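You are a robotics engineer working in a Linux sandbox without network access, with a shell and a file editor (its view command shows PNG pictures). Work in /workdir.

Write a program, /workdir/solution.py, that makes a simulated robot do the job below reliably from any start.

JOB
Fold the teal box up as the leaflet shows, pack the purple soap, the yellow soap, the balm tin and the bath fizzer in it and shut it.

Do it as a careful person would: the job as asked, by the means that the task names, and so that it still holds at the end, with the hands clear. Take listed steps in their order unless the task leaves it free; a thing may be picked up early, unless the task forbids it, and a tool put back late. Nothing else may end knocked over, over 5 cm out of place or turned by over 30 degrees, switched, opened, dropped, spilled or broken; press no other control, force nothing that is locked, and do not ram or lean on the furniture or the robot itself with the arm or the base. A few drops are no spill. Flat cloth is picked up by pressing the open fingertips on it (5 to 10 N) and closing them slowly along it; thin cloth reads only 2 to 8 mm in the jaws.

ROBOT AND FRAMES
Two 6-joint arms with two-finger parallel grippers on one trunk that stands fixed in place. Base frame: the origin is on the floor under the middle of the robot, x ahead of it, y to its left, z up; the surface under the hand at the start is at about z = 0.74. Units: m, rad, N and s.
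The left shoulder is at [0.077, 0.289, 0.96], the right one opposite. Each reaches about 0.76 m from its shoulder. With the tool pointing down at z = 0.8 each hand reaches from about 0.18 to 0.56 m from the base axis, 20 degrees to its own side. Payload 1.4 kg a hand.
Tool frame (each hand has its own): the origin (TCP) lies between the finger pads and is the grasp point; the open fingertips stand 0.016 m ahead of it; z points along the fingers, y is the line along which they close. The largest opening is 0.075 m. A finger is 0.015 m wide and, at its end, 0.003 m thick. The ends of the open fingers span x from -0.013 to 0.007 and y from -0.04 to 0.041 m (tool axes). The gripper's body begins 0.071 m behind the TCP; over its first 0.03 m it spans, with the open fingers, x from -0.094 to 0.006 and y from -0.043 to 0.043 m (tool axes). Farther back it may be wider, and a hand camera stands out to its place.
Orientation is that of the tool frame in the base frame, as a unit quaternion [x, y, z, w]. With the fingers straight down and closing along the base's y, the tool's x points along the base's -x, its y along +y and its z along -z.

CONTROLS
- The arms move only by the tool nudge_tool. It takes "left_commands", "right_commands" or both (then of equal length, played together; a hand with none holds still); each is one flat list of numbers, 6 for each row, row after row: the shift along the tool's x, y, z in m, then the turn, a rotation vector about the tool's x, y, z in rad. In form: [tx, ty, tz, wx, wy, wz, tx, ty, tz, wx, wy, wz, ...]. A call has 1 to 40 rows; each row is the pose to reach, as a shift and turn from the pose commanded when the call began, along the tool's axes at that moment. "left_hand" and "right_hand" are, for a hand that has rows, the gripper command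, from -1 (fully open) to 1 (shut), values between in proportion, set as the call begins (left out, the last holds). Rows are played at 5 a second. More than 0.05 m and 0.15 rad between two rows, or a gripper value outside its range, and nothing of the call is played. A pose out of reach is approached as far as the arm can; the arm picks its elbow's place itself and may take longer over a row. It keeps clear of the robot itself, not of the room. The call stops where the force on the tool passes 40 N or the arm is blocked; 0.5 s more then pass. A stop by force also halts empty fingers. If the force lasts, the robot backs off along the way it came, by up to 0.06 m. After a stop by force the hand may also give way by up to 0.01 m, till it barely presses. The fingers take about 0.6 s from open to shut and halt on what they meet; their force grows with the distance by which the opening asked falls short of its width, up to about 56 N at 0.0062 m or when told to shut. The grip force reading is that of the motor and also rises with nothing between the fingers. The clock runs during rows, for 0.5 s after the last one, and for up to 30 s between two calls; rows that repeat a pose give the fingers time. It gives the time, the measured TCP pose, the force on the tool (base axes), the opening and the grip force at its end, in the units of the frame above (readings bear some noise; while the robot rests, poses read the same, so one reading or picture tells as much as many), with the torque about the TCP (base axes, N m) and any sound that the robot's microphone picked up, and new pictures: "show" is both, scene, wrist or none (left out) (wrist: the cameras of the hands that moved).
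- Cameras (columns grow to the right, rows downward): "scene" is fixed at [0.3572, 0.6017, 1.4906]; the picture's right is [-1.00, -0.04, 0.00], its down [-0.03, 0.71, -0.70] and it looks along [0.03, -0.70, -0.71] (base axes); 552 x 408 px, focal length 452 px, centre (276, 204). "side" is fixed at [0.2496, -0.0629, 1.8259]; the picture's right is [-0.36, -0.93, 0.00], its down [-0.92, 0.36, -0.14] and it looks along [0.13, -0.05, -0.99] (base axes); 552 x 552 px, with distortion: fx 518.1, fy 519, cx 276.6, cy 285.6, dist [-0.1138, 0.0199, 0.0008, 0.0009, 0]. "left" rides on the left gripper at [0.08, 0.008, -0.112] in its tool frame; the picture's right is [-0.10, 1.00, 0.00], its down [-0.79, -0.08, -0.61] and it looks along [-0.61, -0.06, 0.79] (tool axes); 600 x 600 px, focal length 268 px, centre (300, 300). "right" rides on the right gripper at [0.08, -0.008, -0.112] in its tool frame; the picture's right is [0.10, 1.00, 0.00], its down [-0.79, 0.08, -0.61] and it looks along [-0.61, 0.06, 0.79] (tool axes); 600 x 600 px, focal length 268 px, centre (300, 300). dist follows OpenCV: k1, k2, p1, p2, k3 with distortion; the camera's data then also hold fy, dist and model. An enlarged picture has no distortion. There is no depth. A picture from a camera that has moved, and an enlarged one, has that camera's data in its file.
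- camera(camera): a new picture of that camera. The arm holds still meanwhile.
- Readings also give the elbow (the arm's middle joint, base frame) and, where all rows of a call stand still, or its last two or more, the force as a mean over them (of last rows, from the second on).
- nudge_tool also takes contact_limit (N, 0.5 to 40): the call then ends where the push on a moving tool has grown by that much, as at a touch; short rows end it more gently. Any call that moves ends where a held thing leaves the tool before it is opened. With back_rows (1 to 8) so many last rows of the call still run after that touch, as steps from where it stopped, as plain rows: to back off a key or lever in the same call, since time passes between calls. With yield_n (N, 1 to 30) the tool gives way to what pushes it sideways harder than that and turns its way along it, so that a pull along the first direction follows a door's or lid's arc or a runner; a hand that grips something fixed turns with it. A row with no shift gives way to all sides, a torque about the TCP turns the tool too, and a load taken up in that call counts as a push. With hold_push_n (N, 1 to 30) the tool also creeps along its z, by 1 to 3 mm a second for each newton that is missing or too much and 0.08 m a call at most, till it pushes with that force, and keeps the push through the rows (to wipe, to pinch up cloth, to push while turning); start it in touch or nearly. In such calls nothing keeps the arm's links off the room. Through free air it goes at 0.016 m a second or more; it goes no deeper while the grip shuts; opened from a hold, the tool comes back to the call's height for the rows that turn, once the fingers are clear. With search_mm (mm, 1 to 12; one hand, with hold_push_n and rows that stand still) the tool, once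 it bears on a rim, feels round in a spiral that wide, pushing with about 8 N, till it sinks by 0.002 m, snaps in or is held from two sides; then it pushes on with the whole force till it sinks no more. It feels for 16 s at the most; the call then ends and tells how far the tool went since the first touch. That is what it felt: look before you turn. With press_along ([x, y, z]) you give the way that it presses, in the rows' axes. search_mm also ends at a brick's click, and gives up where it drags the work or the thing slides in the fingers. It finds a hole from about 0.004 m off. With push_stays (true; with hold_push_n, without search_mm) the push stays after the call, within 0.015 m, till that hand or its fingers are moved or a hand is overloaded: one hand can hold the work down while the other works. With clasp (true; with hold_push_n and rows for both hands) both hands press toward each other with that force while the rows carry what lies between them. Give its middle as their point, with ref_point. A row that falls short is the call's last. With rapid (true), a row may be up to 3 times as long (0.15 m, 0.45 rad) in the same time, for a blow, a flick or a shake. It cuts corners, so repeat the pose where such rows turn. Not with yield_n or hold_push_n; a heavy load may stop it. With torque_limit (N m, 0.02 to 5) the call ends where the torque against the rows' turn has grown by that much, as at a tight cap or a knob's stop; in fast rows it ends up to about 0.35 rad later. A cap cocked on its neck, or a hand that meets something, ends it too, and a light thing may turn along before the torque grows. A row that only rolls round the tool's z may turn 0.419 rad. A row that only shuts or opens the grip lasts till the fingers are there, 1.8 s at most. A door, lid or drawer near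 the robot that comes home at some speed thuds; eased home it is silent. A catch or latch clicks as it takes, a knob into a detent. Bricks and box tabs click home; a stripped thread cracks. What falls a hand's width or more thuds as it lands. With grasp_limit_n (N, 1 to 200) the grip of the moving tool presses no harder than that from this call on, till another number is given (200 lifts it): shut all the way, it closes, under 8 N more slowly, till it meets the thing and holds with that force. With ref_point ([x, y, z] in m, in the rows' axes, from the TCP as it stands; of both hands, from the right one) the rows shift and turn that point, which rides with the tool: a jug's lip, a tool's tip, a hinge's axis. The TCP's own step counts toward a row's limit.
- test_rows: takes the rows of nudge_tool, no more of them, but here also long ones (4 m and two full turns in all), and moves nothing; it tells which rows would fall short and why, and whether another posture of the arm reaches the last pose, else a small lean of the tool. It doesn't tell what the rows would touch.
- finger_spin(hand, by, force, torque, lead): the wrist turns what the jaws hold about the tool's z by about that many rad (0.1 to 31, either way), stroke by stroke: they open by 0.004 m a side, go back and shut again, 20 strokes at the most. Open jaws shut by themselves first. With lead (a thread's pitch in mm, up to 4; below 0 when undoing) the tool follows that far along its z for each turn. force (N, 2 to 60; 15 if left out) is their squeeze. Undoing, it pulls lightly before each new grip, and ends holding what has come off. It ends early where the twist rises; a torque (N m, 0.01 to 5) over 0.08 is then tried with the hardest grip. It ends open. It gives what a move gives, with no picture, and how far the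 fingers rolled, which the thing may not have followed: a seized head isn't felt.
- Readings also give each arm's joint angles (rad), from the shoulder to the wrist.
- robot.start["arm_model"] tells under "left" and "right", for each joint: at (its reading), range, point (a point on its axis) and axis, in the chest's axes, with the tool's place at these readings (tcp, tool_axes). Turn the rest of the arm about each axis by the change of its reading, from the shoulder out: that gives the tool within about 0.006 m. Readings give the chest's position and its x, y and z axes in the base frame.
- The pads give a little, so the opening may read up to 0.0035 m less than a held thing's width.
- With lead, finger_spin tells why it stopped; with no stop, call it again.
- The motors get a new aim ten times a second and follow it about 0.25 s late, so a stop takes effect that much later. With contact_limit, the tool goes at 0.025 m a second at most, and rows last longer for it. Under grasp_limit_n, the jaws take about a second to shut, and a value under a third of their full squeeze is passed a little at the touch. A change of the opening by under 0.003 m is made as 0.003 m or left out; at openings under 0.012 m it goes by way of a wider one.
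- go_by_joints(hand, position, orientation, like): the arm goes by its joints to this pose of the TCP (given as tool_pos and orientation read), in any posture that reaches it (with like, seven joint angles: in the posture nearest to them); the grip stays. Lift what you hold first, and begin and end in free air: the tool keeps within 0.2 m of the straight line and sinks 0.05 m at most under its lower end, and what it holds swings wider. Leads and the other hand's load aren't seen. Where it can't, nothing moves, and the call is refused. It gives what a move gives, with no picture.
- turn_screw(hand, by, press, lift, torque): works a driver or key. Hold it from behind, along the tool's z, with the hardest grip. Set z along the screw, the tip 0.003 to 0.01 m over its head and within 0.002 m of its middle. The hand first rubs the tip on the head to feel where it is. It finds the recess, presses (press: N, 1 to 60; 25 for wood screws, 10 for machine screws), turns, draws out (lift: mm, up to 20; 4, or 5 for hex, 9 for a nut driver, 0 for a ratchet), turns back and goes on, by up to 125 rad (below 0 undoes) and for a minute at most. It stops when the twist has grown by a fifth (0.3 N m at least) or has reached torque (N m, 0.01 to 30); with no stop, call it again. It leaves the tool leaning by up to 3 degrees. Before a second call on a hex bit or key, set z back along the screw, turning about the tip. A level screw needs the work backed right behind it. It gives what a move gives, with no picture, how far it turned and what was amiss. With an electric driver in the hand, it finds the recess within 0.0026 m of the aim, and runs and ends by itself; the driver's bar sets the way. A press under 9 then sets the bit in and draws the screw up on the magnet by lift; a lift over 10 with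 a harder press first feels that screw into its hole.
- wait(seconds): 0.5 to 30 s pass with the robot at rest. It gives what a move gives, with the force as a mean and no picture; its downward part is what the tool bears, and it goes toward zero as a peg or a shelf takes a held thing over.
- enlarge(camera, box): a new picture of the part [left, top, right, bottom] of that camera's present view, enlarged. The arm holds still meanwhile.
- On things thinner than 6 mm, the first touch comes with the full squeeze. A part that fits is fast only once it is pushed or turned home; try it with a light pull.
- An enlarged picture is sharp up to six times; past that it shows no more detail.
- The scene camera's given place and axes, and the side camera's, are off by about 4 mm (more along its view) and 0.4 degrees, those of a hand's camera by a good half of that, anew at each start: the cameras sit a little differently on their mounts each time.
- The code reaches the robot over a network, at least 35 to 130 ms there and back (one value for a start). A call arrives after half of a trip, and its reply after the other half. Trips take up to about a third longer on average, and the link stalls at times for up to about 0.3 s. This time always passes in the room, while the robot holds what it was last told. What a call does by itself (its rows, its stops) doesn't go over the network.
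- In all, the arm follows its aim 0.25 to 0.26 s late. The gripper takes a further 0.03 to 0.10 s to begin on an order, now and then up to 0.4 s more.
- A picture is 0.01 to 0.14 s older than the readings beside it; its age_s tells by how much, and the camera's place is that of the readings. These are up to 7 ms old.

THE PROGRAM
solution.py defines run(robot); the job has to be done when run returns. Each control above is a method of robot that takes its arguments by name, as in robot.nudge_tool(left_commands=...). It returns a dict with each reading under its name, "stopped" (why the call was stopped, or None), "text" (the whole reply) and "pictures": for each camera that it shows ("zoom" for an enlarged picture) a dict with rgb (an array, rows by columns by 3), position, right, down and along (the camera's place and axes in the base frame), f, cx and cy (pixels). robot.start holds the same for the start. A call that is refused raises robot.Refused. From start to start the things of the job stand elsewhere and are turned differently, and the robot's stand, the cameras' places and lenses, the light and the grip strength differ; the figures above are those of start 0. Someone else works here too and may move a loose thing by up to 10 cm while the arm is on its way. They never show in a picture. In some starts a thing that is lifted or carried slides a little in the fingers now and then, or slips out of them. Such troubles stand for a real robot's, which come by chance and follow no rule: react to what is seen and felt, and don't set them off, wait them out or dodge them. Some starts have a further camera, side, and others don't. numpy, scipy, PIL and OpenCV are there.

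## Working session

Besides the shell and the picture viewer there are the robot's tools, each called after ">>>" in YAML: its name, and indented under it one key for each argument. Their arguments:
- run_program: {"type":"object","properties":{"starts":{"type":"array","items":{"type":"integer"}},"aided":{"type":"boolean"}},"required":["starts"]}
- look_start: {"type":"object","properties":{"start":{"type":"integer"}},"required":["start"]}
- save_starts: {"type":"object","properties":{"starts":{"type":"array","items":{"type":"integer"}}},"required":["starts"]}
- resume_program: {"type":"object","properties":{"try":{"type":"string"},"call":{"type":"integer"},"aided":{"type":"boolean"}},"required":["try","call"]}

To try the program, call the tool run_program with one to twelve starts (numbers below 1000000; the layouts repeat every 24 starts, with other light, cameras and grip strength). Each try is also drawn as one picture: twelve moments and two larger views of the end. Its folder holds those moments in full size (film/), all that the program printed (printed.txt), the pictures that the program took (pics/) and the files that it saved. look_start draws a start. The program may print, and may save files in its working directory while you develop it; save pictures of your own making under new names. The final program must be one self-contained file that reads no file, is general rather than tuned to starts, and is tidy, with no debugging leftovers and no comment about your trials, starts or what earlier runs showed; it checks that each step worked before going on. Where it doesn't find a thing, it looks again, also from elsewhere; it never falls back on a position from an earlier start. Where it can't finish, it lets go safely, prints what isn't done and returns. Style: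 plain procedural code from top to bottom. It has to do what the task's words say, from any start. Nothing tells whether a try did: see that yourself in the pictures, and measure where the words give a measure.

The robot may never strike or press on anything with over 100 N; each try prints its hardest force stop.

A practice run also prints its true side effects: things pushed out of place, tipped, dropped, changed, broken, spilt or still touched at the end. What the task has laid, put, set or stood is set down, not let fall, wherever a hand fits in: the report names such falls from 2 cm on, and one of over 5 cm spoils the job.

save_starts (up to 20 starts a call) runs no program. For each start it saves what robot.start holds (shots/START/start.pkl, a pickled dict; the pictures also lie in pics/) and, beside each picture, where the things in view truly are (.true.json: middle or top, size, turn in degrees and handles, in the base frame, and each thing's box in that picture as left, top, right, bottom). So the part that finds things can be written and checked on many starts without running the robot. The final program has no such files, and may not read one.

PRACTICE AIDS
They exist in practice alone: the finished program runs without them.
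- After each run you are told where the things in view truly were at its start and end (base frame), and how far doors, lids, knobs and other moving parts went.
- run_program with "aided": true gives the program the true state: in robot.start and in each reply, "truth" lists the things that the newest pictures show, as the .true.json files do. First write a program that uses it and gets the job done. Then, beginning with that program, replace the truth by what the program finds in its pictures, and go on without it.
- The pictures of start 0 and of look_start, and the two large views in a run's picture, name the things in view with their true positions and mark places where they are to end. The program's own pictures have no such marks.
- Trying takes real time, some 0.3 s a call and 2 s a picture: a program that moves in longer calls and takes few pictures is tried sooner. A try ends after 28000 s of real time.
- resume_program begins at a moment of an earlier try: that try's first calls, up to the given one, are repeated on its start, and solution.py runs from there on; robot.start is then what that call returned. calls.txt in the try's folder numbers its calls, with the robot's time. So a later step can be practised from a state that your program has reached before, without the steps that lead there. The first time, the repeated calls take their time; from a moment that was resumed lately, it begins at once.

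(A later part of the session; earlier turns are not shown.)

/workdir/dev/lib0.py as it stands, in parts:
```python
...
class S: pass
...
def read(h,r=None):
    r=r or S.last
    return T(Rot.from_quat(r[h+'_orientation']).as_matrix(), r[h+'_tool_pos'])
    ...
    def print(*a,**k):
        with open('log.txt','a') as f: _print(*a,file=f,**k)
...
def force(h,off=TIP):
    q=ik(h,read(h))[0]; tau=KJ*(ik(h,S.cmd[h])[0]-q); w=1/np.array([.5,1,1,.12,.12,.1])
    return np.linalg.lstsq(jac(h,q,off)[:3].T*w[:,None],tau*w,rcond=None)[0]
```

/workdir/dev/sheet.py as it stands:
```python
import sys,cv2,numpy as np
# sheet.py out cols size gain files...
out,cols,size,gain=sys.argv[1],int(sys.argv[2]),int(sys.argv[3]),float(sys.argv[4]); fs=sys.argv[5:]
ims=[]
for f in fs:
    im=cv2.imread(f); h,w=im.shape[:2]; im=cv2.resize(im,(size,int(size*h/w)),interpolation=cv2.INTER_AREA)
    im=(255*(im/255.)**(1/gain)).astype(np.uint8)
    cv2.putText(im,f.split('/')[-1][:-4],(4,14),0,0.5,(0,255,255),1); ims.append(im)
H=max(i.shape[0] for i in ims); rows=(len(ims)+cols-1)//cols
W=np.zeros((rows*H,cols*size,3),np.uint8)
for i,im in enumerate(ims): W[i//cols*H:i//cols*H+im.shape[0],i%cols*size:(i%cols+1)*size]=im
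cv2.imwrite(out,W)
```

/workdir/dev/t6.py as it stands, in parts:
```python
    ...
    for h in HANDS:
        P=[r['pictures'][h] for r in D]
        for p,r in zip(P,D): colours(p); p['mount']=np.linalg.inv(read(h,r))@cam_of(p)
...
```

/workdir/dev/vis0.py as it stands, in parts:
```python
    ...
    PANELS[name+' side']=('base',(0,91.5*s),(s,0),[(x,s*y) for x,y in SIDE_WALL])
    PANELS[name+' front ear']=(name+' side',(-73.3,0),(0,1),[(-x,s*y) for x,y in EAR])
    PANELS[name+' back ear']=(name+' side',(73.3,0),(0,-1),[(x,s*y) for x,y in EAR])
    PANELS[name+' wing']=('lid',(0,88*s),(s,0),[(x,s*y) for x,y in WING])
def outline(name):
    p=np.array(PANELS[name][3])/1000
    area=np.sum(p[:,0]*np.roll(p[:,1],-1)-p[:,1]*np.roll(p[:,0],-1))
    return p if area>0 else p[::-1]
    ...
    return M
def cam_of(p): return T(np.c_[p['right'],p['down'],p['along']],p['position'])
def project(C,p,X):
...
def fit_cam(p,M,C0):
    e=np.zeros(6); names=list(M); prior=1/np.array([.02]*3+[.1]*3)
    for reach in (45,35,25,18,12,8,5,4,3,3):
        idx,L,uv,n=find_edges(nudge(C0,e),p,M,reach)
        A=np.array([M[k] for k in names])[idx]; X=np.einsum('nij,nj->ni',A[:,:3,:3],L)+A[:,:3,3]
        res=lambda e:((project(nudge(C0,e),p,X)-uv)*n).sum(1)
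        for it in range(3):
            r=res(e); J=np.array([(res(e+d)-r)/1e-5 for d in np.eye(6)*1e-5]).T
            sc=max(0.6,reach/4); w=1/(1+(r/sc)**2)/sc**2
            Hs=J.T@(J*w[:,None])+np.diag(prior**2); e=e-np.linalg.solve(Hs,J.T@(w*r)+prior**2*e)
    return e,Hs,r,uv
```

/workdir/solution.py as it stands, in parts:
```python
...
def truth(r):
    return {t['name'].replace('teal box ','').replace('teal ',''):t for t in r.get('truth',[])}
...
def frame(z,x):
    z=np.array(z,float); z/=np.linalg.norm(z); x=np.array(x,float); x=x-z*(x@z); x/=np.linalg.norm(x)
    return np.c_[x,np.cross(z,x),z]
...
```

```bash
mkdir -p /workdir/src; cd /workdir/src; cat > a_arm.py <<'EOF'
"""Fold the teal mailer box as its leaflet shows, pack the four things in it and shut it."""
from types import SimpleNamespace

import cv2
import numpy as np
from scipy.spatial.transform import Rotation

S = SimpleNamespace()  # what is known of the robot, the box and the things to pack
HANDS = ('left', 'right')
SIGN = {'left': 1, 'right': -1}
OTHER = {'left': 'right', 'right': 'left'}
TABLE = 0.74


class Failed(Exception):
    """A step could not be done."""


# ---------------------------------------------------------------- poses

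def pose(R, p):
    M = np.eye(4)
    M[:3, :3], M[:3, 3] = R, p
    return M


def turn(v):
    return Rotation.from_rotvec(v).as_matrix()


def rotvec(R):
    return Rotation.from_matrix(R).as_rotvec()


def Rx(deg):
    return turn([np.radians(deg), 0, 0])


def Ry(deg):
    return turn([0, np.radians(deg), 0])


def Rz(deg):
    return turn([0, 0, np.radians(deg)])


def apply(M, p):
    return np.asarray(p, float) @ M[:3, :3].T + M[:3, 3]


def between(A, B, t):
    R = A[:3, :3] @ turn(t * rotvec(A[:3, :3].T @ B[:3, :3]))
    return pose(R, A[:3, 3] + t * (B[:3, 3] - A[:3, 3]))


def shifted(M, d):
    return pose(M[:3, :3], M[:3, 3] + d)


def cos_sin(deg):
    return np.cos(np.radians(deg)), np.sin(np.radians(deg))


DOWN = np.diag([-1.0, 1.0, -1.0])
TIP = np.array([0.0, 0.0, 0.016])  # between the fingertips, in the tool frame


# ---------------------------------------------------------------- arms

UPPER, FORE, BEND, WRIST = 0.264, 0.25224, 0.24017, 0.074
FLANGE = np.array([0.044, 0.0, 0.1663])
JOINT_LOW = np.array([-2.583, -1.536, 0.035, -1.536, 0.035, -2.059])
JOINT_HIGH = np.array([3.019, 2.059, 3.054, 1.536, 3.107, 2.059])
STIFFNESS = np.array([75.0, 75.0, 75.0, 11.0, 11.0, 10.0])  # N m / rad
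DRAG = np.radians([0.33, 0.70, 0.62, 0.45, 0.38, 0.52])  # how far friction leaves a joint behind its aim
PLAY = np.radians([0.18, 0.05, 0.0, 0.08, 0.08, 0.09])  # how far a link stays behind its motor


def fk(h, q):
    s = SIGN[h]
    A = turn([0, 0, -s * q[0]])
    angles = np.array([q[1], q[1] + q[2] - BEND, q[1] + q[2] + q[3]])
    links = np.array([UPPER, FORE, WRIST])
    R = A @ turn([0, angles[2], 0]) @ turn([-s * (q[4] - np.pi / 2), 0, 0]) @ turn([0, 0, -s * q[5]])
    return pose(R, A @ [0.02 + links @ np.sin(angles), 0, links @ np.cos(angles)] + [0.06, 0.3 * s, 0.96] + R @ FLANGE)


def ik(h, M):
    s = SIGN[h]
    p = apply(M, -FLANGE) - [0.06, 0.3 * s, 0.96]
    yaw = np.arctan2(p[1], p[0])
    R = turn([0, 0, -yaw]) @ M[:3, :3]
    pitch = np.arctan2(R[0, 2], R[2, 2]) % (2 * np.pi)
    lean = np.arcsin(np.clip(R[1, 2], -1, 1))
    u, w = np.hypot(p[0], p[1]) - 0.02 - WRIST * np.sin(pitch), p[2] - WRIST * np.cos(pitch)
    elbow = np.arccos(np.clip((u * u + w * w - UPPER ** 2 - FORE ** 2) / (2 * UPPER * FORE), -1, 1))
    shoulder = np.arctan2(u, w) - np.arctan2(FORE * np.sin(elbow), UPPER + FORE * np.cos(elbow))
    x = (turn([0, pitch, 0]) @ turn([-lean, 0, 0])).T @ R[:, 0]
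    return np.array([-s * yaw, shoulder, elbow + BEND, pitch - shoulder - elbow - BEND,
                     np.pi / 2 + s * lean, -s * np.arctan2(x[1], x[0])])


def reach_margin(h, M):
    """Degrees left to the nearest joint limit or to the stretched arm."""
    q = ik(h, M)
    return np.degrees(min((q - JOINT_LOW).min(), (JOINT_HIGH - q).min(), q[2] - BEND - 0.2))


def jacobian(h, q, point):
    here = apply(fk(h, q), point)
    return np.array([(apply(fk(h, q + d), point) - here) / 1e-5 for d in 1e-5 * np.eye(6)]).T


def reading(h):
    return pose(Rotation.from_quat(S.reply[h + '_orientation']).as_matrix(), S.reply[h + '_tool_pos'])


def link_joints(h):
    return ik(h, reading(h)) - PLAY * S.way[h]


def true_pose(h, q, calibration):
    return shifted(fk(h, q + calibration[:6]), calibration[6:9])


def where(h):
    return true_pose(h, link_joints(h), S.calibration[h])


def joints_for(h, M):
    return ik(h, shifted(M, -S.calibration[h][6:9])) - S.calibration[h][:6]


def aimed(h):
    return true_pose(h, S.aim[h], S.calibration[h])


def pressing(h, M, force, point=TIP):
    """The pose to aim at so that the soft arm, held up at M, presses with this force."""
    q = ik(h, M)
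    return fk(h, q + jacobian(h, q, point).T @ np.asarray(force, float) / STIFFNESS)


def felt(h, point=TIP):
    """The force that the hand exerts, from how far the joints are from their aim."""
    q = link_joints(h)
    weight = 1 / np.array([0.5, 1, 1, 0.12, 0.12, 0.1])
    torque = STIFFNESS * (S.aim[h] - q)
    return np.linalg.lstsq(jacobian(h, q, point).T * weight[:, None], torque * weight, rcond=None)[0]


def take_stock(h):
    S.command[h] = reading(h)
    S.aim[h] = ik(h, S.command[h])
    S.way[h] = np.zeros(6)


def begin(robot):
    S.robot, S.reply, S.sounds = robot, robot.start, []
    S.command, S.aim, S.way = {}, {}, {}
    S.calibration = {h: np.zeros(15) for h in HANDS}
    for h in HANDS:
        take_stock(h)


def note(reply):
    S.reply = reply
    S.sounds += [line for line in reply['text'].lower().split('\n') if 'click' in line]


def play_rows(rows, gap, options):
    """Play rows of joint angles, leading each joint by its friction. False if they were cut short."""
    count = len(next(iter(rows.values())))
    done = 0
    while done < count:
        call, ends = dict(options), {}
        part = {h: rows[h][done:done + 40] for h in rows}
        for h in rows:
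            q, way, numbers = S.aim[h], S.way[h], []
            for row in part[h]:
                way = np.clip(way + np.clip(3 * (row - q) / DRAG, -1, 1), -1, 1)
                q, M = row, fk(h, row + way * (DRAG + PLAY))
                step = np.linalg.inv(S.command[h]) @ M
                numbers += [*step[:3, 3], *rotvec(step[:3, :3])]
            call[h + '_commands'] = [float(x) for x in numbers]
            ends[h] = q, way, M
            if h in gap:
                call[h + '_hand'] = float(np.clip(1 - 2 * gap[h] / 0.075, -1, 1))
        note(S.robot.nudge_tool(**call))
        for h in rows:
            S.aim[h], S.way[h], S.command[h] = ends[h]
        if S.reply['stopped'] or 'out of reach' in S.reply['text']:
            for h in rows:
                take_stock(h)
            return False
        done += 40
    return True


def move(paths, gap=None, step=0.03, by_joints=False, linger=0, **options):
    """Take the hands through their poses together, at `step` metres a row; `gap` sets the jaws."""
    gap = gap or {}
    paths = {h: p if isinstance(p, list) else [p] for h, p in paths.items()}
    paths.update({h: [aimed(h)] for h in gap if h not in paths})
    rows = {h: [] for h in paths}
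    last = {h: aimed(h) for h in paths}
    for i in range(max(len(p) for p in paths.values())):
        goal = {h: p[min(i, len(p) - 1)] for h, p in paths.items()}
        count = 1
        for h in paths:
            d = np.linalg.inv(last[h]) @ goal[h]
            size = max(np.linalg.norm(d[:3, 3]), np.linalg.norm(rotvec(d[:3, :3])) * 0.3)
            count = max(count, int(np.ceil(size * (1.25 if by_joints else 1) / step - 1e-6)))
        for h in paths:
            a, b = joints_for(h, last[h]), joints_for(h, goal[h])
            for t in np.arange(1, count + 1) / count:
                rows[h].append(a + t * (b - a) if by_joints else joints_for(h, between(last[h], goal[h], t)))
        last = goal
    return play_rows({h: r + r[-1:] * linger for h, r in rows.items()}, gap, options)


def settle(goals, within=0.0015):
    """Bring hands that are in free air right to their poses."""
    for _ in range(2):
        off = [h for h, M in goals.items() if np.linalg.norm(apply(where(h), TIP) - apply(M, TIP)) > within]
        if not off:
            return
        rows = {}
        for h in off:
            error = joints_for(h, goals[h]) - link_joints(h)
            rows[h] = [S.aim[h] + np.where(error * S.way[h] > 0, error, 0.5 * error)] * 2
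        play_rows(rows, {}, {})


def pause(seconds):
    note(S.robot.wait(seconds=seconds))


def jaws(h):
    return S.reply[h + '_grip_width']
EOF
cat > b_see.py <<'EOF'


# ---------------------------------------------------------------- the box as a model
# Box frame: origin in the middle of the base, on the card's middle plane; x toward the lid, y to the left.

HALF = 0.00135  # half the card's thickness


def mirrored(points):
    return points + [(x, -y) for x, y in points[::-1]]


def panel(parent, point, axis, corners):
    """A panel of the flat blank (given in mm) with points along the edges of both its faces."""
    p = np.array(corners) / 1000
    if np.sum(p[:, 0] * np.roll(p[:, 1], -1) - p[:, 1] * np.roll(p[:, 0], -1)) < 0:
        p = p[::-1]
    rim, along = [], []
    for a, b in zip(p, np.roll(p, -1, 0)):
        length = np.linalg.norm(b - a)
        count = max(1, round(length / 0.005))
        for z in (HALF, -HALF):
            rim += [[*(a + (b - a) * (i + 0.5) / count), z] for i in range(count)]
            along += [[*((b - a) / length), 0]] * count
    grid = np.mgrid[-0.17:0.3:0.014, -0.133:0.135:0.014].reshape(2, -1).T
    face = [[*g, 0] for g in grid if cv2.pointPolygonTest(np.float32(p * 1000), tuple(g * 1000), False) > 0]
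    return SimpleNamespace(parent=parent, point=np.array([*point, 0]) / 1000, axis=np.array([*axis, 0.0]),
                           corners=p, rim=np.array(rim), along=np.array(along), face=np.array(face).reshape(-1, 3))


def blank():
    panels = {
        'base': panel(None, (0, 0), (1, 0), mirrored([(-76.5, 91.5), (76.5, 91.5)])),
        'front': panel('base', (-76.5, 0), (0, 1), mirrored([(-119.5, 92.5), (-76.5, 92.5)])),
        'top': panel('front', (-119.5, 0), (0, 1), mirrored([(-126.5, 92.5), (-119.5, 92.5)])),
        'inner': panel('top', (-126.5, 0), (0, 1), mirrored(
            [(-167.5, 33), (-170.3, 33), (-170.3, 67), (-167.5, 67), (-167.5, 85.5), (-126.5, 88.5)])),
        'back': panel('base', (76.5, 0), (0, -1), mirrored([(76.5, 91.5), (120.5, 91.5)])),
        'lid': panel('back', (120.5, 0), (0, -1), mirrored([(120.5, 88), (263.5, 88)])),
        'tuck': panel('lid', (263.5, 0), (0, -1), mirrored([(263.5, 82), (298.6, 70.5)]))}
    wall = [(-74.4, 91.5), (74.4, 91.5), (74.4, 134.4), (-74.4, 134.4)]
    ear = [(73.3, 95), (124, 95), (124, 123), (105, 132.8), (73.3, 132.8)]
    wing = [(126.5, 88), (127.5, 94), (132, 101), (142.5, 109), (164, 122), (243.6, 122), (257, 88)]
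    for h, s in SIGN.items():
        panels[h + ' side'] = panel('base', (0, 91.5 * s), (s, 0), [(x, s * y) for x, y in wall])
        panels[h + ' front ear'] = panel(h + ' side', (-73.3, 0), (0, 1), [(-x, s * y) for x, y in ear])
        panels[h + ' back ear'] = panel(h + ' side', (73.3, 0), (0, -1), [(x, s * y) for x, y in ear])
        panels[h + ' wing'] = panel('lid', (0, 88 * s), (s, 0), [(x, s * y) for x, y in wing])
    return panels


PANELS = blank()


def box_frame(place=None):
    x, y, yaw = S.place if place is None else place
    return pose(turn([0, 0, yaw]), [x, y, TABLE + HALF])


def panel_poses(place, folds):
    poses = {'base': box_frame(place)}
    for name, p in PANELS.items():
        if p.parent:
            R = turn(p.axis * np.radians(folds.get(name, 0)))
            poses[name] = poses[p.parent] @ pose(R, p.point - R @ p.point)
    return poses


# ---------------------------------------------------------------- pictures

def make_view(h, picture):
    """A hand camera's picture, colour-balanced on the card and sorted into card, background and the rest."""
    rgb = cv2.GaussianBlur(picture['rgb'].astype(np.float32), (0, 0), 0.7)
    total = rgb.sum(2) + 12
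    card = ((rgb[..., 1] - rgb[..., 0]) / total > 0.12) & ((rgb[..., 2] - rgb[..., 0]) / total > 0.08)
    if h not in S.balance and card.sum() > 3000:
        S.balance[h] = np.float32([40, 80, 74] / np.median(rgb[card], 0))
    rgb *= S.balance.get(h, 1)
    red, green, blue = cv2.split(rgb)
    total = red + green + blue + 12
    teal = np.minimum(green - red, 1.3 * (blue - red)) / total
    clear = (teal < 0.03) & ((((red - blue) / total > 0.125) & (total > 100)) | (total > 260))
    given = pose(np.c_[picture['right'], picture['down'], picture['along']], picture['position'])
    return SimpleNamespace(hand=h, rgb=rgb, red=red, teal=teal, clear=np.float32(clear),
                           vote=np.float32(teal > 0.1) - clear, f=picture['f'],
                           centre=np.array([picture['cx'], picture['cy']]), q=link_joints(h),
                           mount=np.linalg.inv(reading(h)) @ given, error=np.zeros(6))


def take_views(hands=HANDS):
    return [make_view(h, S.robot.camera(camera=h)['pictures'][h]) for h in hands]


def camera_pose(view, calibration=None):
    c = S.calibration[view.hand] if calibration is None else calibration
    return nudged(true_pose(view.hand, view.q, c) @ pose(turn(c[12:]), c[9:12]) @ view.mount, view.error)


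def nudged(C, e):
    return pose(turn(e[3:]) @ C[:3, :3], C[:3, 3] + e[:3])


def project(view, C, points):
    d = (points - C[:3, 3]) @ C[:3, :3]
    return d[..., :2] / np.maximum(d[..., 2:], 0.001) * view.f + view.centre


def lookup(image, uv):
    u, v = np.float32(uv[..., 0] - 0.5), np.float32(uv[..., 1] - 0.5)
    return cv2.remap(image, u, v, cv2.INTER_LINEAR, borderMode=cv2.BORDER_CONSTANT)


def in_front(corners, near=0.02):
    """The part of a polygon, in camera axes, that lies in front of the camera."""
    if corners[:, 2].min() >= near:
        return corners
    kept = []
    for a, b in zip(corners, np.roll(corners, -1, 0)):
        if a[2] >= near:
            kept.append(a)
        if (a[2] >= near) != (b[2] >= near):
            kept.append(a + (b - a) * (near - a[2]) / (b[2] - a[2]))
    return np.array(kept)


def silhouette(view, C, poses):
    mask = np.zeros(view.red.shape, np.uint8)
    inverse = np.linalg.inv(C)
    for name, M in poses.items():
        A = inverse @ M
        for z in (HALF, -HALF):
            d = in_front(PANELS[name].corners @ A[:3, :2].T + z * A[:3, 2] + A[:3, 3])
            if len(d) > 2:
                uv = d[:, :2] / d[:, 2:] * view.f + view.centre - 0.5
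                cv2.fillPoly(mask, [np.int32(np.round(uv * 16))], 1, shift=4)
    return mask


def find_edges(view, C, poses, reach):
    """For points on the model's outline: their panel, their place on it, the edge seen near by, its normal."""
    names = list(poses)
    which = np.concatenate([[i] * len(PANELS[n].rim) for i, n in enumerate(names)])
    local = np.concatenate([PANELS[n].rim for n in names])
    points = np.concatenate([apply(poses[n], PANELS[n].rim) for n in names])
    twins = np.concatenate([apply(poses[n], PANELS[n].rim * [1, 1, -1]) for n in names])
    along = np.concatenate([PANELS[n].along @ poses[n][:3, :3].T for n in names])
    uv = project(view, C, points)
    t = project(view, C, points + 0.001 * along) - uv
    normal = np.c_[t[:, 1], -t[:, 0]] / (np.linalg.norm(t, axis=1, keepdims=True) + 1e-12)
    mask = silhouette(view, C, poses)
    size = np.array(mask.shape[::-1])

    def covered(distance):
        q = np.clip(uv + distance * normal, 0, size - 1).astype(int)
        return mask[q[:, 1], q[:, 0]] > 0

    normal[covered(2) & ~covered(-2)] *= -1
    keep = covered(-2) & ~covered(2) & ~covered(5) & ~covered(8) & (uv > 4).all(1) & (uv < size - 4).all(1)
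    keep &= ((points - C[:3, 3]) @ C[:3, 2] > 0.03) & (((project(view, C, twins) - uv) * normal).sum(1) <= 0)
    which, local, uv, normal = which[keep], local[keep], uv[keep], normal[keep]
    if not keep.any():
        return which, local, uv, normal
    s = np.arange(-reach - 9, reach + 5)
    line = uv[:, None] + s[None, :, None] * normal[:, None]
    teal, clear, red = (lookup(image, line) for image in (view.teal, view.clear, view.red))
    k = np.arange(9, len(s) - 4)
    good = (np.max([teal[:, k - d] for d in (2, 3, 5, 7, 9)], 0) > 0.1) & (clear[:, k - 3] < 0.5)
    good &= (clear[:, k + 3] > 0.5) & (clear[:, k + 4] > 0.5)
    rise = np.pad(red[:, 2:] - red[:, :-2], ((0, 0), (1, 1)))
    score = good * rise[:, k] * np.exp(-0.5 * (s[k] / (reach + 1)) ** 2)
    row, best = np.arange(len(uv)), k[score.argmax(1)]
    a, b, c = rise[row, best - 1], rise[row, best], rise[row, best + 1]
    offset = s[best] + np.clip(0.5 * (a - c) / np.minimum(a - 2 * b + c, -1e-3), -1, 1)
    found = score.max(1) > 5
    return which[found], local[found], (uv + offset[:, None] * normal)[found], normal[found]


def pose_stack(state, hinges):
    folds = {**S.folds, **dict(zip(hinges, np.degrees(state[3:])))}
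    return panel_poses(state[:3], folds)


def fit(views, hinges=(), spread=(0.01, 0.01, 0.06), calibrate=None, reaches=(20, 14, 9, 6, 4, 3)):
    """Fit the box's place, the given hinges and, if a prior is given, the arms' calibration to the outline."""
    n = 3 + len(hinges)
    x = np.concatenate([S.place, np.radians([S.folds[k] for k in hinges]), *S.calibration.values(),
                        np.zeros(6 * len(views))])
    sigma = np.concatenate([spread, np.full(len(hinges), 0.15), *[calibrate or [1e-7] * 15] * 2,
                            ([0.0012] * 3 + [0.004] * 3) * len(views)])
    start = x.copy()
    for view in views:
        view.error = np.zeros(6)
    for reach in reaches:
        poses = pose_stack(x[:n], hinges)
        edges = [find_edges(view, camera_pose(view), poses, reach) for view in views]
        for _ in range(2):
            stacks = [np.array(list(pose_stack(x[:n] + d, hinges).values())) for d in [0, *1e-5 * np.eye(n)]]
            H, g = np.diag(sigma ** -2.0), (x - start) / sigma ** 2
            for i, (view, (which, local, uv, normal)) in enumerate(zip(views, edges)):
                C = camera_pose(view)
                points = [np.einsum('nij,nj->ni', A[which, :3, :3], local) + A[which, :3, 3] for A in stacks]
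                cameras = [nudged(C, d) for d in 1e-5 * np.eye(6)]
                columns = [*range(n), *range(n + 30 + 6 * i, n + 36 + 6 * i)]
                if calibrate:
                    cameras += [camera_pose(view, S.calibration[view.hand] + d) for d in 1e-5 * np.eye(15)]
                    columns += list(n + 15 * HANDS.index(view.hand) + np.arange(15))
                seen = [project(view, C, p) for p in points] + [project(view, D, points[0]) for D in cameras]
                misses = ((np.array(seen) - uv) * normal).sum(2)
                J, scale = (misses[1:] - misses[0]).T / 1e-5, max(0.7, reach / 4)
                weight = 1 / (scale ** 2 + misses[0] ** 2)
                H[np.ix_(columns, columns)] += J.T @ (J * weight[:, None])
                g[columns] += J.T @ (weight * misses[0])
                view.matches = int(np.sum(np.abs(misses[0]) < 1))
            x = x - np.linalg.solve(H, g)
            S.calibration = {h: x[n + 15 * i:n + 15 * i + 15] for i, h in enumerate(HANDS)}
            for i, view in enumerate(views):
                view.error = x[n + 30 + 6 * i:n + 36 + 6 * i]
    S.place = x[:3]
    S.folds.update(zip(hinges, np.degrees(x[3:n])))


def agreement(views):
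    """The share of the model's silhouette, as far as it isn't hidden, in which card is seen."""
    poses = panel_poses(S.place, S.folds)
    votes = np.concatenate([v.vote[silhouette(v, camera_pose(v), poses) > 0] for v in views])
    return np.sum(votes > 0) / (np.sum(votes != 0) + 1)


def search_place(views, reach, swing):
    """Coarse search for the box's place round the one last known."""
    poses = panel_poses((0, 0, 0), S.folds)
    points = np.concatenate([apply(poses[n], PANELS[n].face) for n in PANELS])
    for step in (0.02, 0.006):
        shifts = np.mgrid[-reach:reach + 1e-6:step, -reach:reach + 1e-6:step].reshape(2, -1).T + S.place[:2]
        best = []
        for yaw in S.place[2] + np.arange(-swing, swing + 1e-6, 5 * step):
            trial = points @ turn([0, 0, yaw]).T + np.c_[shifts, np.zeros(len(shifts))][:, None]
            score = sum(lookup(v.vote, project(v, camera_pose(v), trial)).sum(1) for v in views)
            best.append((score.max(), *shifts[score.argmax()], yaw))
        S.place = np.array(max(best)[1:])
        reach, swing = 0.024, 0.12


def search_folds(views, hinges):
    """Coarse search for the angles of these hinges, leaning to the expected ones."""
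    expected = dict(S.folds)
    cameras = [camera_pose(v) for v in views]

    def score(name, angle):
        poses = panel_poses(S.place, {**S.folds, name: angle})
        seen = sum(np.sum(v.vote[silhouette(v, C, poses) > 0]) for v, C in zip(views, cameras))
        return seen - 1.5 * abs(angle - expected[name])

    for name in list(hinges) * min(2, len(hinges)):
        S.folds[name] = max([expected[name], *range(0, 121, 6)], key=lambda angle: score(name, angle))


def locate(views, hinges=()):
    """Update the box's place and these hinges from the views; False if the model doesn't match them."""
    place, folds = S.place, dict(S.folds)
    for reach, swing in ((0, 0), (0.06, 0.3), (0.16, 0.8)):
        S.place, S.folds = place, dict(folds)
        if reach:
            search_place(views, reach, swing)
        fit(views, reaches=(20, 14, 9))
        search_folds(views, hinges)
        fit(views, hinges, reaches=(14, 9, 6, 4, 3))
        if agreement(views) > 0.96 and sum(v.matches for v in views) > 60:
            return True
    S.place, S.folds = place, folds
    return False


def mount_error(views):
    """How far the camera is from its given place on the hand, judged by where it shows the open fingertips."""
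    view = views[0]
    finger = np.mean([v.vote != 0 for v in views], 0) < 0.4
    tips = []
    for u, v in project(view, view.mount, np.array([[0.006, 0.039, 0.016], [0.006, -0.039, 0.016]])).astype(int):
        rows, columns = np.nonzero(finger[v - 12:v + 25, u - 15:u + 15])
        if len(rows) < 60:
            return np.zeros(3)
        tips.append([u - 14.5 + np.average(columns, weights=np.clip(rows[30] + 1 - rows, 0, None)),
                     v - 11.5 + rows[:30].mean()])
    rays = np.c_[(tips - view.centre) / view.f, [1, 1]] @ view.mount[:3, :3].T
    rays /= rays[:, 2:]
    seen = view.mount[:3, 3] + rays.mean(0) * 0.078 / (rays[0, 1] - rays[1, 1])
    return np.clip([0.0046, -0.0002, 0.0113] - seen, -0.007, 0.007)


def calibrate(views):
    """Find the flat blank and, with it as the target, each arm's joint, base and camera errors."""
    S.place, S.folds = np.array([0.4, 0.0, 0.0]), {name: 0.0 for name in PANELS}
    S.calibration = {h: np.zeros(15) for h in HANDS}
    for h in HANDS:
        S.calibration[h][9:12] = mount_error([v for v in views if v.hand == h])
    search_place(views[:4], 0.2, 1.2)
    prior = [0.03] * 6 + [0.006] * 3 + [0.001] * 3 + [0.004] * 3
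    fit(views, spread=(0.03, 0.03, 0.2), calibrate=prior, reaches=(45, 35, 25, 18, 12, 8, 5, 4, 3))
    return all(agreement([v]) > 0.96 for v in views) and np.median([v.matches for v in views]) > 60
EOF
cd ../dev; cat > t7.py <<'EOF'
import pickle,time,sys
exec(open('../src/a_arm.py').read()+open('../src/b_see.py').read())
np.set_printoptions(precision=4, suppress=True, linewidth=200)
TR={0:[0.3936,0.0101,-0.3622],3:[0.3845,0.0507,0.7362],5:[0.3112,0.0365,-0.4055],8:[0.383,0.05,0]}
for st in (0,3,5,8):
    D=pickle.load(open(f'/workdir/runs/017_start{st}/data.pkl','rb')); S.balance={}; S.way={}; V=[]; prev={}
    for r in D:
        S.reply=r
        for h in HANDS:
            q=ik(h,reading(h)); S.way[h]=np.clip((q-prev.get(h,q))/0.01,-1,1); prev[h]=q
        V.append([make_view(h,r['pictures'][h]) for h in HANDS])
    use=[1,2,3,6,7,10,12,15]; t=time.time()
    ok=calibrate(sum([V[i] for i in use],[])); print(st,ok,'%.1fs'%(time.time()-t),S.place-TR[st],[round(agreement([v]),3) for i in use for v in V[i]][:6])
    for h in HANDS: print('  ',np.degrees(S.calibration[h][:6]).round(1),(S.calibration[h][6:12]*1e3).round(1))
    P0=S.place.copy(); E=[]
    for i in range(1,17):
        if i in use: continue
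        for v in V[i]:
            S.place=P0.copy(); fit([v],spread=(1e-6,1e-6,1e-6)); C=camera_pose(v); e=v.error; tool=true_pose(v.hand,v.q,S.calibration[v.hand])
            E.append(np.r_[(e[:3]+np.cross(e[3:],tool[:3,3]-C[:3,3]))*1e3,np.degrees(e[3:])])
    print('   heldout rms',np.sqrt(np.mean(np.square(E),0)).round(2),np.abs(E).max(0).round(1))
    S.place=P0+[0.07,-0.05,0.3]; t=time.time(); print('   relocate',locate(V[1],['left side']),S.place-P0,S.folds['left side'],time.time()-t)
EOF
python3 t7.py
```

```text
0 True 2.9s [-0.0022  0.002   0.0013] [np.float64(0.998), np.float64(0.99), np.float64(0.998), np.float64(0.991), np.float64(0.997), np.float64(0.993)]
   [-0.  -0.6 -0.8  2.1  0.6 -0.5] [-0.2  0.4 -8.3 -2.  -0.4  1.8]
   [-0.3  0.3 -0.1  0.6 -1.1  2.4] [ 0.3 -0.7 -0.4 -0.1  0.4 -3.6]
   heldout rms [0.86 0.54 0.65 0.1  0.16 0.12] [2.2 1.3 1.3 0.2 0.3 0.3]
   relocate True [0.0003 0.0001 0.0005] -0.1955029465399034 0.3385152816772461
3 True 2.5s [-0.0036  0.0013  0.0071] [np.float64(0.993), np.float64(0.99), np.float64(0.993), np.float64(0.993), np.float64(0.995), np.float64(0.994)]
   [-0.4  0.2  0.   1.7  0.5 -1.4] [ 1.4 -2.  -0.6  0.4 -0.5 -0.9]
   [ 0.4 -0.8  0.9 -0.9  0.5 -1.9] [-1.2  1.5 -0.9  3.2  0.2 -2.7]
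   heldout rms [0.63 0.46 0.68 0.09 0.12 0.09] [1.2 0.9 1.7 0.2 0.3 0.2]
   relocate True [ 0.0006  0.0002 -0.0013] -0.1312093904522214 0.233384370803833
5 True 2.0s [ 0.0017 -0.0003  0.0166] [np.float64(0.985), np.float64(0.988), np.float64(0.992), np.float64(0.988), np.float64(0.983), np.float64(0.994)]
   [-0.9  0.5  0.4  0.4  0.4  0.6] [ 2.5 -2.4  1.8 -0.7  1.7  1.5]
   [ 1.1  0.1 -0.6 -1.4  2.1 -4. ] [-2.7  2.  -0.7 -3.3 -0.2 -1.2]
   heldout rms [1.28 0.55 0.71 0.12 0.16 0.09] [3.4 1.3 1.5 0.2 0.3 0.2]
   relocate True [-0.0003 -0.0011  0.0013] -0.42202596206753823 0.25122714042663574
8 False 2.0s [-0.0006  0.005   0.026 ] [np.float64(0.996), np.float64(0.988), np.float64(0.996), np.float64(0.997), np.float64(0.992), np.float64(0.994)]
   [-1.3 -0.4 -0.6  3.4 -0.   3. ] [ 3.7  1.3 -7.4  0.5  2.4 -0.1]
   [ 1.4  0.4 -1.3 -1.3  0.8 -2.4] [-3.8 -2.1 -2.8  0.8  0.1 -2.6]
   heldout rms [0.98 0.46 0.76 0.14 0.14 0.11] [3.  1.  1.6 0.4 0.3 0.3]
   relocate True [0.0009 0.0001 0.0007] -0.20722820338995998 0.259824275970459
```

```bash
cd /workdir/src; sed -i 's/return all(agreement(\[v\]) > 0.96 for v in views)/return all(agreement([v]) > 0.9 for v in views)/' b_see.py
cat > c_fold.py <<'EOF'


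# ---------------------------------------------------------------- looking round

OPEN, SHUT = 0.075, 0.0
FINGER = 0.0375  # from the middle of the open jaws to a finger's inner face


def own_side(h, M):
    """A pose given for the left hand, mirrored if the hand is the right one."""
    flip = np.diag([1.0, SIGN[h], 1.0, 1.0])
    return flip @ M @ flip


def home(h):
    return own_side(h, pose(DOWN, [0.30, 0.14, 0.95]))


def go_home(hands=HANDS):
    move({h: home(h) for h in hands}, {h: OPEN for h in hands}, by_joints=True)


def survey():
    """Pictures from both hands in postures like those of the work."""
    views = []
    for place, R in (((0.30, 0.14, 0.95), DOWN), ((0.27, 0.13, 0.86), DOWN), ((0.42, 0.13, 0.86), DOWN),
                     ((0.38, 0.16, 0.86), Rz(-90) @ DOWN), ((0.40, 0.15, 0.86), Rx(-40) @ Rz(-90) @ DOWN),
                     ((0.36, 0.15, 0.84), Rx(-45) @ DOWN), ((0.38, 0.13, 0.93), Ry(-30) @ DOWN),
                     ((0.31, 0.14, 0.88), Rz(25) @ DOWN)):
        move({h: own_side(h, pose(R, place)) for h in HANDS}, {h: OPEN for h in HANDS}, by_joints=True, linger=1)
        views += take_views()
    return views


def find_blank():
    S.balance = {}
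    for _ in range(3):
        views = survey()
        if calibrate(views):
            return views
    raise Failed('the flat box was not found')


def look(hinges=(), hands=HANDS):
    """Measure the box from where the hands are; if that fails, from above."""
    if locate(take_views(hands), hinges):
        return
    raise Failed('the box was lost from sight')


# ---------------------------------------------------------------- working on the box

def on_box(h, R, place, point=TIP, force=(0, 0, 0)):
    """The aim that puts a point of the tool at a place on the box and presses there, all in the box frame.

    R, place, point and force are given for the left hand and mirrored for the right one."""
    B = box_frame()
    flip = np.array([1, SIGN[h], 1])
    M = B @ own_side(h, pose(R, place - R @ point))
    return pressing(h, M, B[:3, :3] @ (flip * force), flip * point)


def in_box(h, point=TIP):
    """Where a point of the tool is in the box frame, mirrored for the right hand."""
    flip = np.array([1, SIGN[h], 1])
    return flip * apply(np.linalg.inv(box_frame()) @ where(h), flip * point)


def rise(hands, height=0.11, gap=None):
    """Lift the fingertips straight up to a height above the table."""
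    move({h: shifted(aimed(h), [0, 0, max(0.0, TABLE + height - apply(aimed(h), TIP)[2])]) for h in hands}, gap)


def holding(h, height=0.0, force=(0, 0, 0)):
    """The shut fingers on the base, out of the other hand's way."""
    return on_box(h, Rx(-22) @ DOWN, (0, 0.045, HALF + 0.0013 + height), force=force)


def hold_base(h, force):
    move({h: [holding(h, 0.015), holding(h), holding(h, force=(0, 0, -force))]}, step=0.015)


LEAN = {'left': 30, 'right': 45}


def side_pose(h, angle, radius, inward, across, below=0.0):
    """The outer finger against a side wall at this angle: at a radius on its outer face, or on its edge."""
    c, s = cos_sin(angle)
    out, up = np.array([0, c, s]), np.array([0, -s, c])
    point = TIP + [0, FINGER, -below]
    return on_box(h, Rx(-LEAN[h]) @ DOWN, [0, 0.0915, 0] + radius * out - HALF * up, point, across * up - inward * out)


def crease_side(h):
    """Push on the side wall's edge and take it up by friction until its crease gives."""
    g = OTHER[h]
    R, point = Rx(-LEAN[h]) @ DOWN, TIP + [0, FINGER + 0.0035, 0]
    move({h: [on_box(h, R, (0, 0.145, 0.02), point), on_box(h, R, (0, 0.145, -HALF), point, (0, 0, -2))],
          g: [holding(g), holding(g, force=(0, 0, -22))]}, step=0.015)
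    edge = (0, 0.1344 + 0.0035 * cos_sin(LEAN[h])[0], -HALF)
    move({h: [on_box(h, R, edge, point, (0, -n, -2)) for n in (4, 10, 16)],
          g: [holding(g, force=(0, -0.6 * n, -22)) for n in (4, 10, 16)]}, step=0.008, linger=1)
    LOG('edge', h, in_box(h, TIP + [0, FINGER, 0]), felt(h))
    steps = [(0, 16, 1), (5, 16, 3), (10, 16, 5), (15, 16, 7), (19, 16, 8.5), (23, 15, 10), (28, 14, 11),
             (35, 11, 10), (45, 7, 7), (55, 3, 3)]
    for a, n, t in steps:
      move({h: [side_pose(h, a, 0.043, n, t)], g: [holding(g, force=(0, -0.6 * n, -22))]}, step=0.008)
      p = in_box(h, TIP + [0, FINGER, 0]) - [0, 0.0915, 0]
      LOG(a, 'r %.1f a %.1f' % (1000 * np.hypot(p[1], p[2]), np.degrees(np.arctan2(p[2], p[1]))), felt(h).round(1), TRUE(h, h + ' side'))
    move({h: [on_box(h, R, (0, 0.12, 0.06), point), on_box(h, R, (0, 0.16, 0.06), point)],
          g: holding(g, force=(0, 0, -15))})


def set_side(h):
    """Fold a creased side wall well past upright and keep it there, so that it stays up."""
    flush = 90 - LEAN[h]
    there = [side_pose(h, a, 0.043, 0, 2, 0.016) for a in np.linspace(20, flush, 4)]
    there += [side_pose(h, a, 0.027, 0, 8 * min(1, a / 100)) for a in np.linspace(flush + 12, 145, 8)]
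    move({h: [side_pose(h, 20, 0.058, 0, 0, 0.016)] + there}, step=0.015)
    LOG('over', TRUE(h, h + ' side'), felt(h).round(1))
    pause(6)
    back = [side_pose(h, a, 0.028, 0, 0) for a in np.linspace(135, 60, 5)]
    move({h: back + [side_pose(h, 50, 0.075, 0, 0)]}, step=0.02)


def raise_side(h):
    g, name = OTHER[h], h + ' side'
    move({h: on_box(h, Rx(-LEAN[h]) @ DOWN, (0, 0.16, 0.06), TIP + [0, FINGER, 0]), g: holding(g, 0.07)},
         {h: OPEN, g: SHUT}, by_joints=True)
    look([name])
    crease_side(h)
    S.folds[name] = 30
    look([name])
    LOG('creased', S.folds[name], S.place, TRUE(h, name))
    set_side(h)
    S.folds[name] = 80
    look([name])
    LOG('set', S.folds[name], S.place, TRUE(h, name))
    rise(HANDS, 0.08)


def ear_pose(h, end, angle, force, clear=0.0, height=0.0):
    """The shut fingers against the outer face of an ear at this angle; `end` is -1 in front and 1 behind."""
    c, s = cos_sin(angle)
    out, inward = np.array([end * c, -s, 0]), np.array([-end * s, -c, 0])
    R = Rz(-30 if end < 0 else 0) @ DOWN
    radii = np.array([0.015, 0.008, 0])
    n = R.T @ inward
    point = TIP + [-0.008, 0, -0.017] + radii ** 2 * n / np.linalg.norm(radii * n)
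    place = [end * 0.0733, 0.0915, 0.041 + height] + 0.027 * out - (HALF + clear) * inward
    return on_box(h, R, place, point, force * inward)


def fold_ear(h, end):
    name = h + (' front ear' if end < 0 else ' back ear')
    move({h: ear_pose(h, end, 0, 0, 0.022, 0.045)}, {h: SHUT})
    path = [ear_pose(h, end, 0, 0, 0.022)] + [ear_pose(h, end, a, 3.5) for a in range(0, 141, 14)]
    move({h: path}, step=0.02)
    LOG('over', name, TRUE(h, name), TRUE(h, h + ' side'), felt(h).round(1))
    pause(6)
    move({h: [ear_pose(h, end, a, 0, 0.004) for a in (125, 105, 85, 65)] + [ear_pose(h, end, 60, 0, 0.008, 0.045)]},
         step=0.02)
    S.folds[name] = 80
    LOG('set', name, TRUE(h, name), TRUE(h, h + ' side'))


def fold_ears(h):
    g = OTHER[h]
    move({g: holding(g, 0.07), h: ear_pose(h, -1, 0, 0, 0.022, 0.06)}, {g: SHUT, h: SHUT}, by_joints=True)
    hold_base(g, 15)
    for end in (-1, 1):
        fold_ear(h, end)
    rise(HANDS, 0.08)
EOF
cd ../dev; cat > harness.py <<'EOF'


import pickle, os, traceback
np.set_printoptions(precision=4, suppress=True, linewidth=200)
def LOG(*a):
    with open('log.txt','a') as f: print('%.0f'%S.reply['t'],*[round(float(x),3) if isinstance(x,(float,np.floating)) else x for x in a],file=f)
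class Spy:
    def __init__(s,r,n=0): s.r=r; s.n=n; s.start=r.start; s.Refused=r.Refused; s.truth={}; s.take(r.start)
    def take(s,r):
        if 'truth' in r: s.fresh={t['name'].replace('teal box ','').replace('teal ',''):t for t in r['truth']}; s.truth.update(s.fresh)
    def __getattr__(s,k):
        def f(**kw):
            r=getattr(s.r,k)(**kw); s.n+=1; s.take(r)
            if k in('nudge_tool','wait'):
                if r['stopped'] or 'out of reach' in r['text']: LOG('!!STOP',s.n,r['stopped'],[l for l in r['text'].split('\n') if 'reach' in l])
                for l in r['text'].split('\n'):
                    if any(w in l.lower() for w in('sound','click','thud','crack','heard')): LOG('!!',l[:150])
            return r
        return f
def TRUE(cam,*names):
    if not S.robot.truth: return None
    S.robot.camera(camera=cam); f=S.robot.fresh
    return ' '.join('%s=%s'%(''.join(w[0] for w in n.split()) if ' ' in n else n,f[n].get('now',f[n].get('centre')) if n in f else '?') for n in names)
def ALL(tag=''):
    if not S.robot.truth: return
    t={}
    for c in ('left','right','scene'): S.robot.camera(camera=c); t.update(S.robot.fresh)
    LOG(tag,' '.join('%s=%s'%(''.join(w[0] for w in n.split()) if ' ' in n else n,v['now']) for n,v in sorted(t.items()) if 'now' in v and abs(v['now'])>0.5),[t['box'][k] for k in('centre','yaw','tilt')] if 'box' in t else '')
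def SNAP(tag,cams=('scene',),half=90,at=(0,0,0.04)):
    for c in cams:
        if c in HANDS: im=S.robot.camera(camera=c)['pictures'][c]['rgb']
        else:
            p=S.robot.start['pictures'].get(c) or S.fixed.get(c)
            if p is None: continue
            d=apply(box_frame(),at)-p['position']; z=d@p['along']; u,v=p['cx']+p['f']*(d@p['right'])/z,p['cy']+p['f']*(d@p['down'])/z
            im=S.robot.enlarge(camera=c,box=[int(max(0,u-half)),int(max(0,v-half*.74)),int(min(552,u+half)),int(min(408 if c=='scene' else 552,v+half*.74))])['pictures']['zoom']['rgb']
        S.snaps=getattr(S,'snaps',0)+1
        cv2.imwrite('snap%02d_%s_%s.png'%(S.snaps,tag,c[:2]),im[...,::-1])
def CHECK(name):
    pickle.dump(({k:v for k,v in vars(S).items() if k not in('robot','reply','snaps')},S.robot.n,S.robot.truth),open('ck_'+name+'.pkl','wb')); LOG('== checkpoint',name,'call',S.robot.n)
def START(robot,ck=None):
    begin(Spy(robot)); S.fixed={c:{k:v for k,v in p.items() if k!='rgb'} for c,p in robot.start['pictures'].items()}
    if ck:
        d,n,t=pickle.load(open('/workdir/runs/'+ck+'.pkl','rb')); vars(S).update(d); S.robot.n=n; S.robot.truth={**t,**S.robot.truth}
def run(robot):
    try: main(robot)
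    except Exception: LOG(traceback.format_exc()[-900:])
EOF
cat > m.sh <<'EOF'
#!/bin/bash
# m.sh  (main on stdin)
cat > /workdir/dev/main.py; cat /workdir/src/*.py /workdir/dev/harness.py /workdir/dev/main.py > /workdir/solution.py; python3 -m py_compile /workdir/solution.py && python3 -m pyflakes /workdir/solution.py 2>/dev/null | grep undefined
EOF
cat > l.sh <<'EOF'
#!/bin/bash
n=$(ls -d /workdir/runs/* | tail -1 | xargs basename | cut -d_ -f1)
for d in /workdir/runs/${n}_*; do echo "## $d"; cat $d/log.txt; done
EOF
cat > s.sh <<'EOF'
#!/bin/bash
# contact sheet of the last run's snaps: s.sh cols size [glob]
n=$(ls -d /workdir/runs/* | tail -1 | xargs basename | cut -d_ -f1)
python3 /workdir/dev/sheet.py /tmp/s.png $1 $2 1.4 /workdir/runs/${n}_*/snap${3:-*}.png
EOF
chmod +x *.sh; ./m.sh <<'EOF'
def main(robot):
    START(robot); find_blank(); LOG(S.place); CHECK('cal')
    for h in HANDS: raise_side(h)
    ALL('sides'); CHECK('sides')
    for h in ('right','left'): fold_ears(h)
    go_home(); look([k for k in PANELS if 'side' in k]); LOG(S.place,S.folds); ALL('ears'); SNAP('ears',HANDS); CHECK('ears')
EOF
```

```text
(no output)
```

>>> run_program:
  starts: [8]
  aided: true

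```text
start 8: the program ran to its end; ended at 184 s after 147 calls; force stops 0; side effects: none; picture: runs/018_start8/film.png
truly, at the start (base frame, m): teal box middle [0.383, 0.05, 0.741], turned -90.0 degrees; purple soap middle [0.28, 0.381, 0.751], turned 131.0 degrees; teal box inside top [0.385, 0.05, 0.743], turned -90.0 degrees; yellow soap middle [0.314, -0.124, 0.751], turned 79.0 degrees; balm tin middle [0.337, 0.262, 0.75], turned 87.0 degrees; bath fizzer middle [0.252, -0.205, 0.752], turned 98.0 degrees; teal box right front ear middle [0.283, -0.063, 0.741], turned to -0.0 degrees (shut 90.0, open 0.0); teal box right side middle [0.383, -0.063, 0.741], turned to 0.0 degrees (shut 90.0, open 0.0); teal box left front ear middle [0.283, 0.163, 0.741], turned to -0.0 degrees (shut 90.0, open 0.0); teal box left side middle [0.383, 0.163, 0.741], turned to 0.0 degrees (shut 90.0, open 0.0); teal box front wall middle [0.285, 0.05, 0.741], turned to -0.0 degrees (shut 90.0, open 0.0); teal box wall top middle [0.26, 0.05, 0.741], turned to -0.0 degrees (shut 90.0, open 0.0); teal box inner wall middle [0.236, 0.05, 0.741], turned to 0.0 degrees (shut 90.0, open 0.0); teal box right back ear middle [0.481, -0.063, 0.741], turned to 0.0 degrees (shut 90.0, open 0.0); teal box left back ear middle [0.481, 0.163, 0.741], turned to 0.0 degrees (shut 90.0, open 0.0); teal box back wall middle [0.482, 0.05, 0.741], turned to -0.0 degrees (shut 90.0, open 0.0)
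truly, at the end (base frame, m): teal box middle [0.375, 0.041, 0.742], turned -90.0 degrees; purple soap middle [0.28, 0.381, 0.751], turned 131.0 degrees; teal box inside top [0.376, 0.041, 0.743], turned -90.0 degrees; yellow soap middle [0.314, -0.128, 0.751], turned 82.0 degrees; balm tin middle [0.337, 0.262, 0.75], turned 87.0 degrees; bath fizzer middle [0.252, -0.205, 0.752], turned 98.0 degrees; teal box left front ear middle [0.275, 0.137, 0.763], turned to -0.5 degrees (shut 90.0, open 0.0); teal box left side middle [0.375, 0.136, 0.763], turned to 79.2 degrees (shut 90.0, open 0.0); teal box right front ear middle [0.274, -0.072, 0.742], turned to 0.3 degrees (shut 90.0, open 0.0); teal box right side middle [0.374, -0.072, 0.742], turned to 0.2 degrees (shut 90.0, open 0.0); teal box front wall middle [0.276, 0.041, 0.742], turned to 0.3 degrees (shut 90.0, open 0.0); teal box wall top middle [0.251, 0.041, 0.742], turned to -0.0 degrees (shut 90.0, open 0.0); teal box inner wall middle [0.227, 0.042, 0.742], turned to 1.0 degrees (shut 90.0, open 0.0); teal box left back ear middle [0.473, 0.135, 0.763], turned to 1.0 degrees (shut 90.0, open 0.0); teal box right back ear middle [0.472, -0.073, 0.742], turned to 0.4 degrees (shut 90.0, open 0.0); teal box back wall middle [0.473, 0.04, 0.742], turned to 0.0 degrees (shut 90.0, open 0.0)
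truly, parts that move: teal box right front ear turns from 90 (shut) to 0 (open) degrees: -0 at the start, -0 to 0.3 on the way, 0.3 at the end; teal box right side turns from 90 (shut) to 0 (open) degrees: 0 at the start, 0 to 0.2 on the way, 0.2 at the end; teal box left front ear turns from 90 (shut) to 0 (open) degrees: -0 at the start, -1.9 to 12 on the way, -0.5 at the end; teal box left side turns from 90 (shut) to 0 (open) degrees: 0 at the start, 0 to 135.3 on the way, 79.2 at the end; teal box front wall turns from 90 (shut) to 0 (open) degrees: -0 at the start, -0 to 0.3 on the way, 0.3 at the end; teal box wall top turns from 90 (shut) to 0 (open) degrees: -0 at the start, -0.1 to -0 on the way, -0 at the end; teal box inner wall turns from 90 (shut) to 0 (open) degrees: 0 at the start, 0 to 1 on the way, 1 at the end; teal box right back ear turns from 90 (shut) to 0 (open) degrees: 0 at the start, 0 to 0.4 on the way, 0.4 at the end
```

```bash
cd /workdir/dev; ./l.sh; tail -3 $(ls -d /workdir/runs/* | tail -1)/calls.txt | cut -c1-200
```

```text
## /workdir/runs/018_start8
26 [0.383  0.0536 0.0254]
26 == checkpoint cal call 24
39 edge left [-0.0006  0.1274  0.0003] [ -0.0669 -14.7596   0.9964]
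40 0 r 35.4 a 3.3 [  0.2 -14.9   2.5] ls=2.1
41 5 r 35.6 a 10.8 [  0.3 -15.1   2.8] ls=8.5
42 10 r 35.3 a 16.7 [  0.3 -15.2   3.7] ls=13.4
43 15 r 35.5 a 28.4 [  0.4 -15.5   4.1] ls=22.9
44 19 r 36.9 a 51.0 [  0.7 -15.9   1.4] ls=53.8
45 23 r 66.3 a 121.8 [ 0.3 -0.3  0.7] ls=35.6
46 28 r 67.9 a 122.1 [ 0.  -0.1  0.3] ls=35.6
47 35 r 62.6 a 117.6 [ 0.2 -0.2 -0.5] ls=35.6
49 45 r 48.8 a 103.3 [-0.  -0.5 -0.6] ls=35.6
50 55 r 41.2 a 79.9 [-0.1 -0.1 -0.5] ls=35.6
52 creased 40.472 [0.3804 0.0547 0.0266] ls=35.6
57 over ls=135.0 [ 0.2 -4.4 -4.8]
66 set 75.219 [0.3838 0.054  0.026 ] ls=79.2
77 edge right [-0.005   0.1264  0.001 ] [ 0.6034 14.1642  1.6812]
78 0 r 32.4 a 114.1 [ 0.7 -1.5  3.3] rs=0.2
79 5 r 46.1 a 113.6 [ 0.1 -1.8  1.1] rs=0.2
80 10 r 53.2 a 111.8 [ 0.2 -1.   0.9] rs=0.2
81 15 r 59.6 a 112.3 [ 0.5 -0.6  0.7] rs=0.2
82 19 r 64.9 a 112.1 [ 0.1 -0.   0.2] rs=0.2
83 23 r 68.5 a 111.1 [0.1 0.3 0.3] rs=0.2
84 28 r 73.5 a 111.7 [-0.1 -0.5 -0.1] rs=0.2
85 35 r 65.0 a 106.0 [ 0.   0.6 -0.4] rs=0.2
87 45 r 49.3 a 92.2 [ 0.4  1.1 -0.5] rs=0.2
88 55 r 41.5 a 71.2 [-0.1  0.1  0.2] rs=0.2
90 creased -0.299 [0.3796 0.0414 0.0313] rs=0.2
95 over rs=0.2 [ 0.1 -0.1 -0.3]
104 set -0.322 [0.3804 0.0414 0.029 ] rs=0.2
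106 sides lbe=-1.3 lfe=-1.3 ls=79.1 [[0.38, 0.045, 0.741], -90.0, 0]
106 == checkpoint sides call 101
117 over right front ear rfe=0.0 rs=0.2 [-0.2 -0.1  0.1]
126 set right front ear rfe=0.0 rs=0.2
132 over right back ear rbe=0.0 rs=0.2 [ 0.2 -0.1  2.2]
142 set right back ear rbe=0.0 rs=0.2
153 over left front ear lfe=12.0 ls=99.0 [ 4.7 -1.1 -4.5]
163 set left front ear lfe=-0.5 ls=79.2
169 over left back ear lbe=-1.0 ls=99.8 [-2.3 -2.1  1. ]
178 set left back ear lbe=1.0 ls=79.2
183 [0.3753 0.0437 0.0209] {'base': 0.0, 'front': 0.0, 'top': 0.0, 'inner': 0.0, 'back': 0.0, 'lid': 0.0, 'tuck': 0.0, 'left side': np.float64(83.10236994401315), 'left front ear': 80, 'left back ear': 80, 'left wing': 0.0, 'right side': np.float64(-0.11100833311455009), 'right front ear': 80, 'right back ear': 80, 'right wing': 0.0}
183 ears iw=1.0 lbe=1.0 ls=79.2 [[0.375, 0.041, 0.742], -90.0, 0]
183 == checkpoint ears call 147
145 183.6 s camera
146 183.8 s camera
147 184.0 s camera
```

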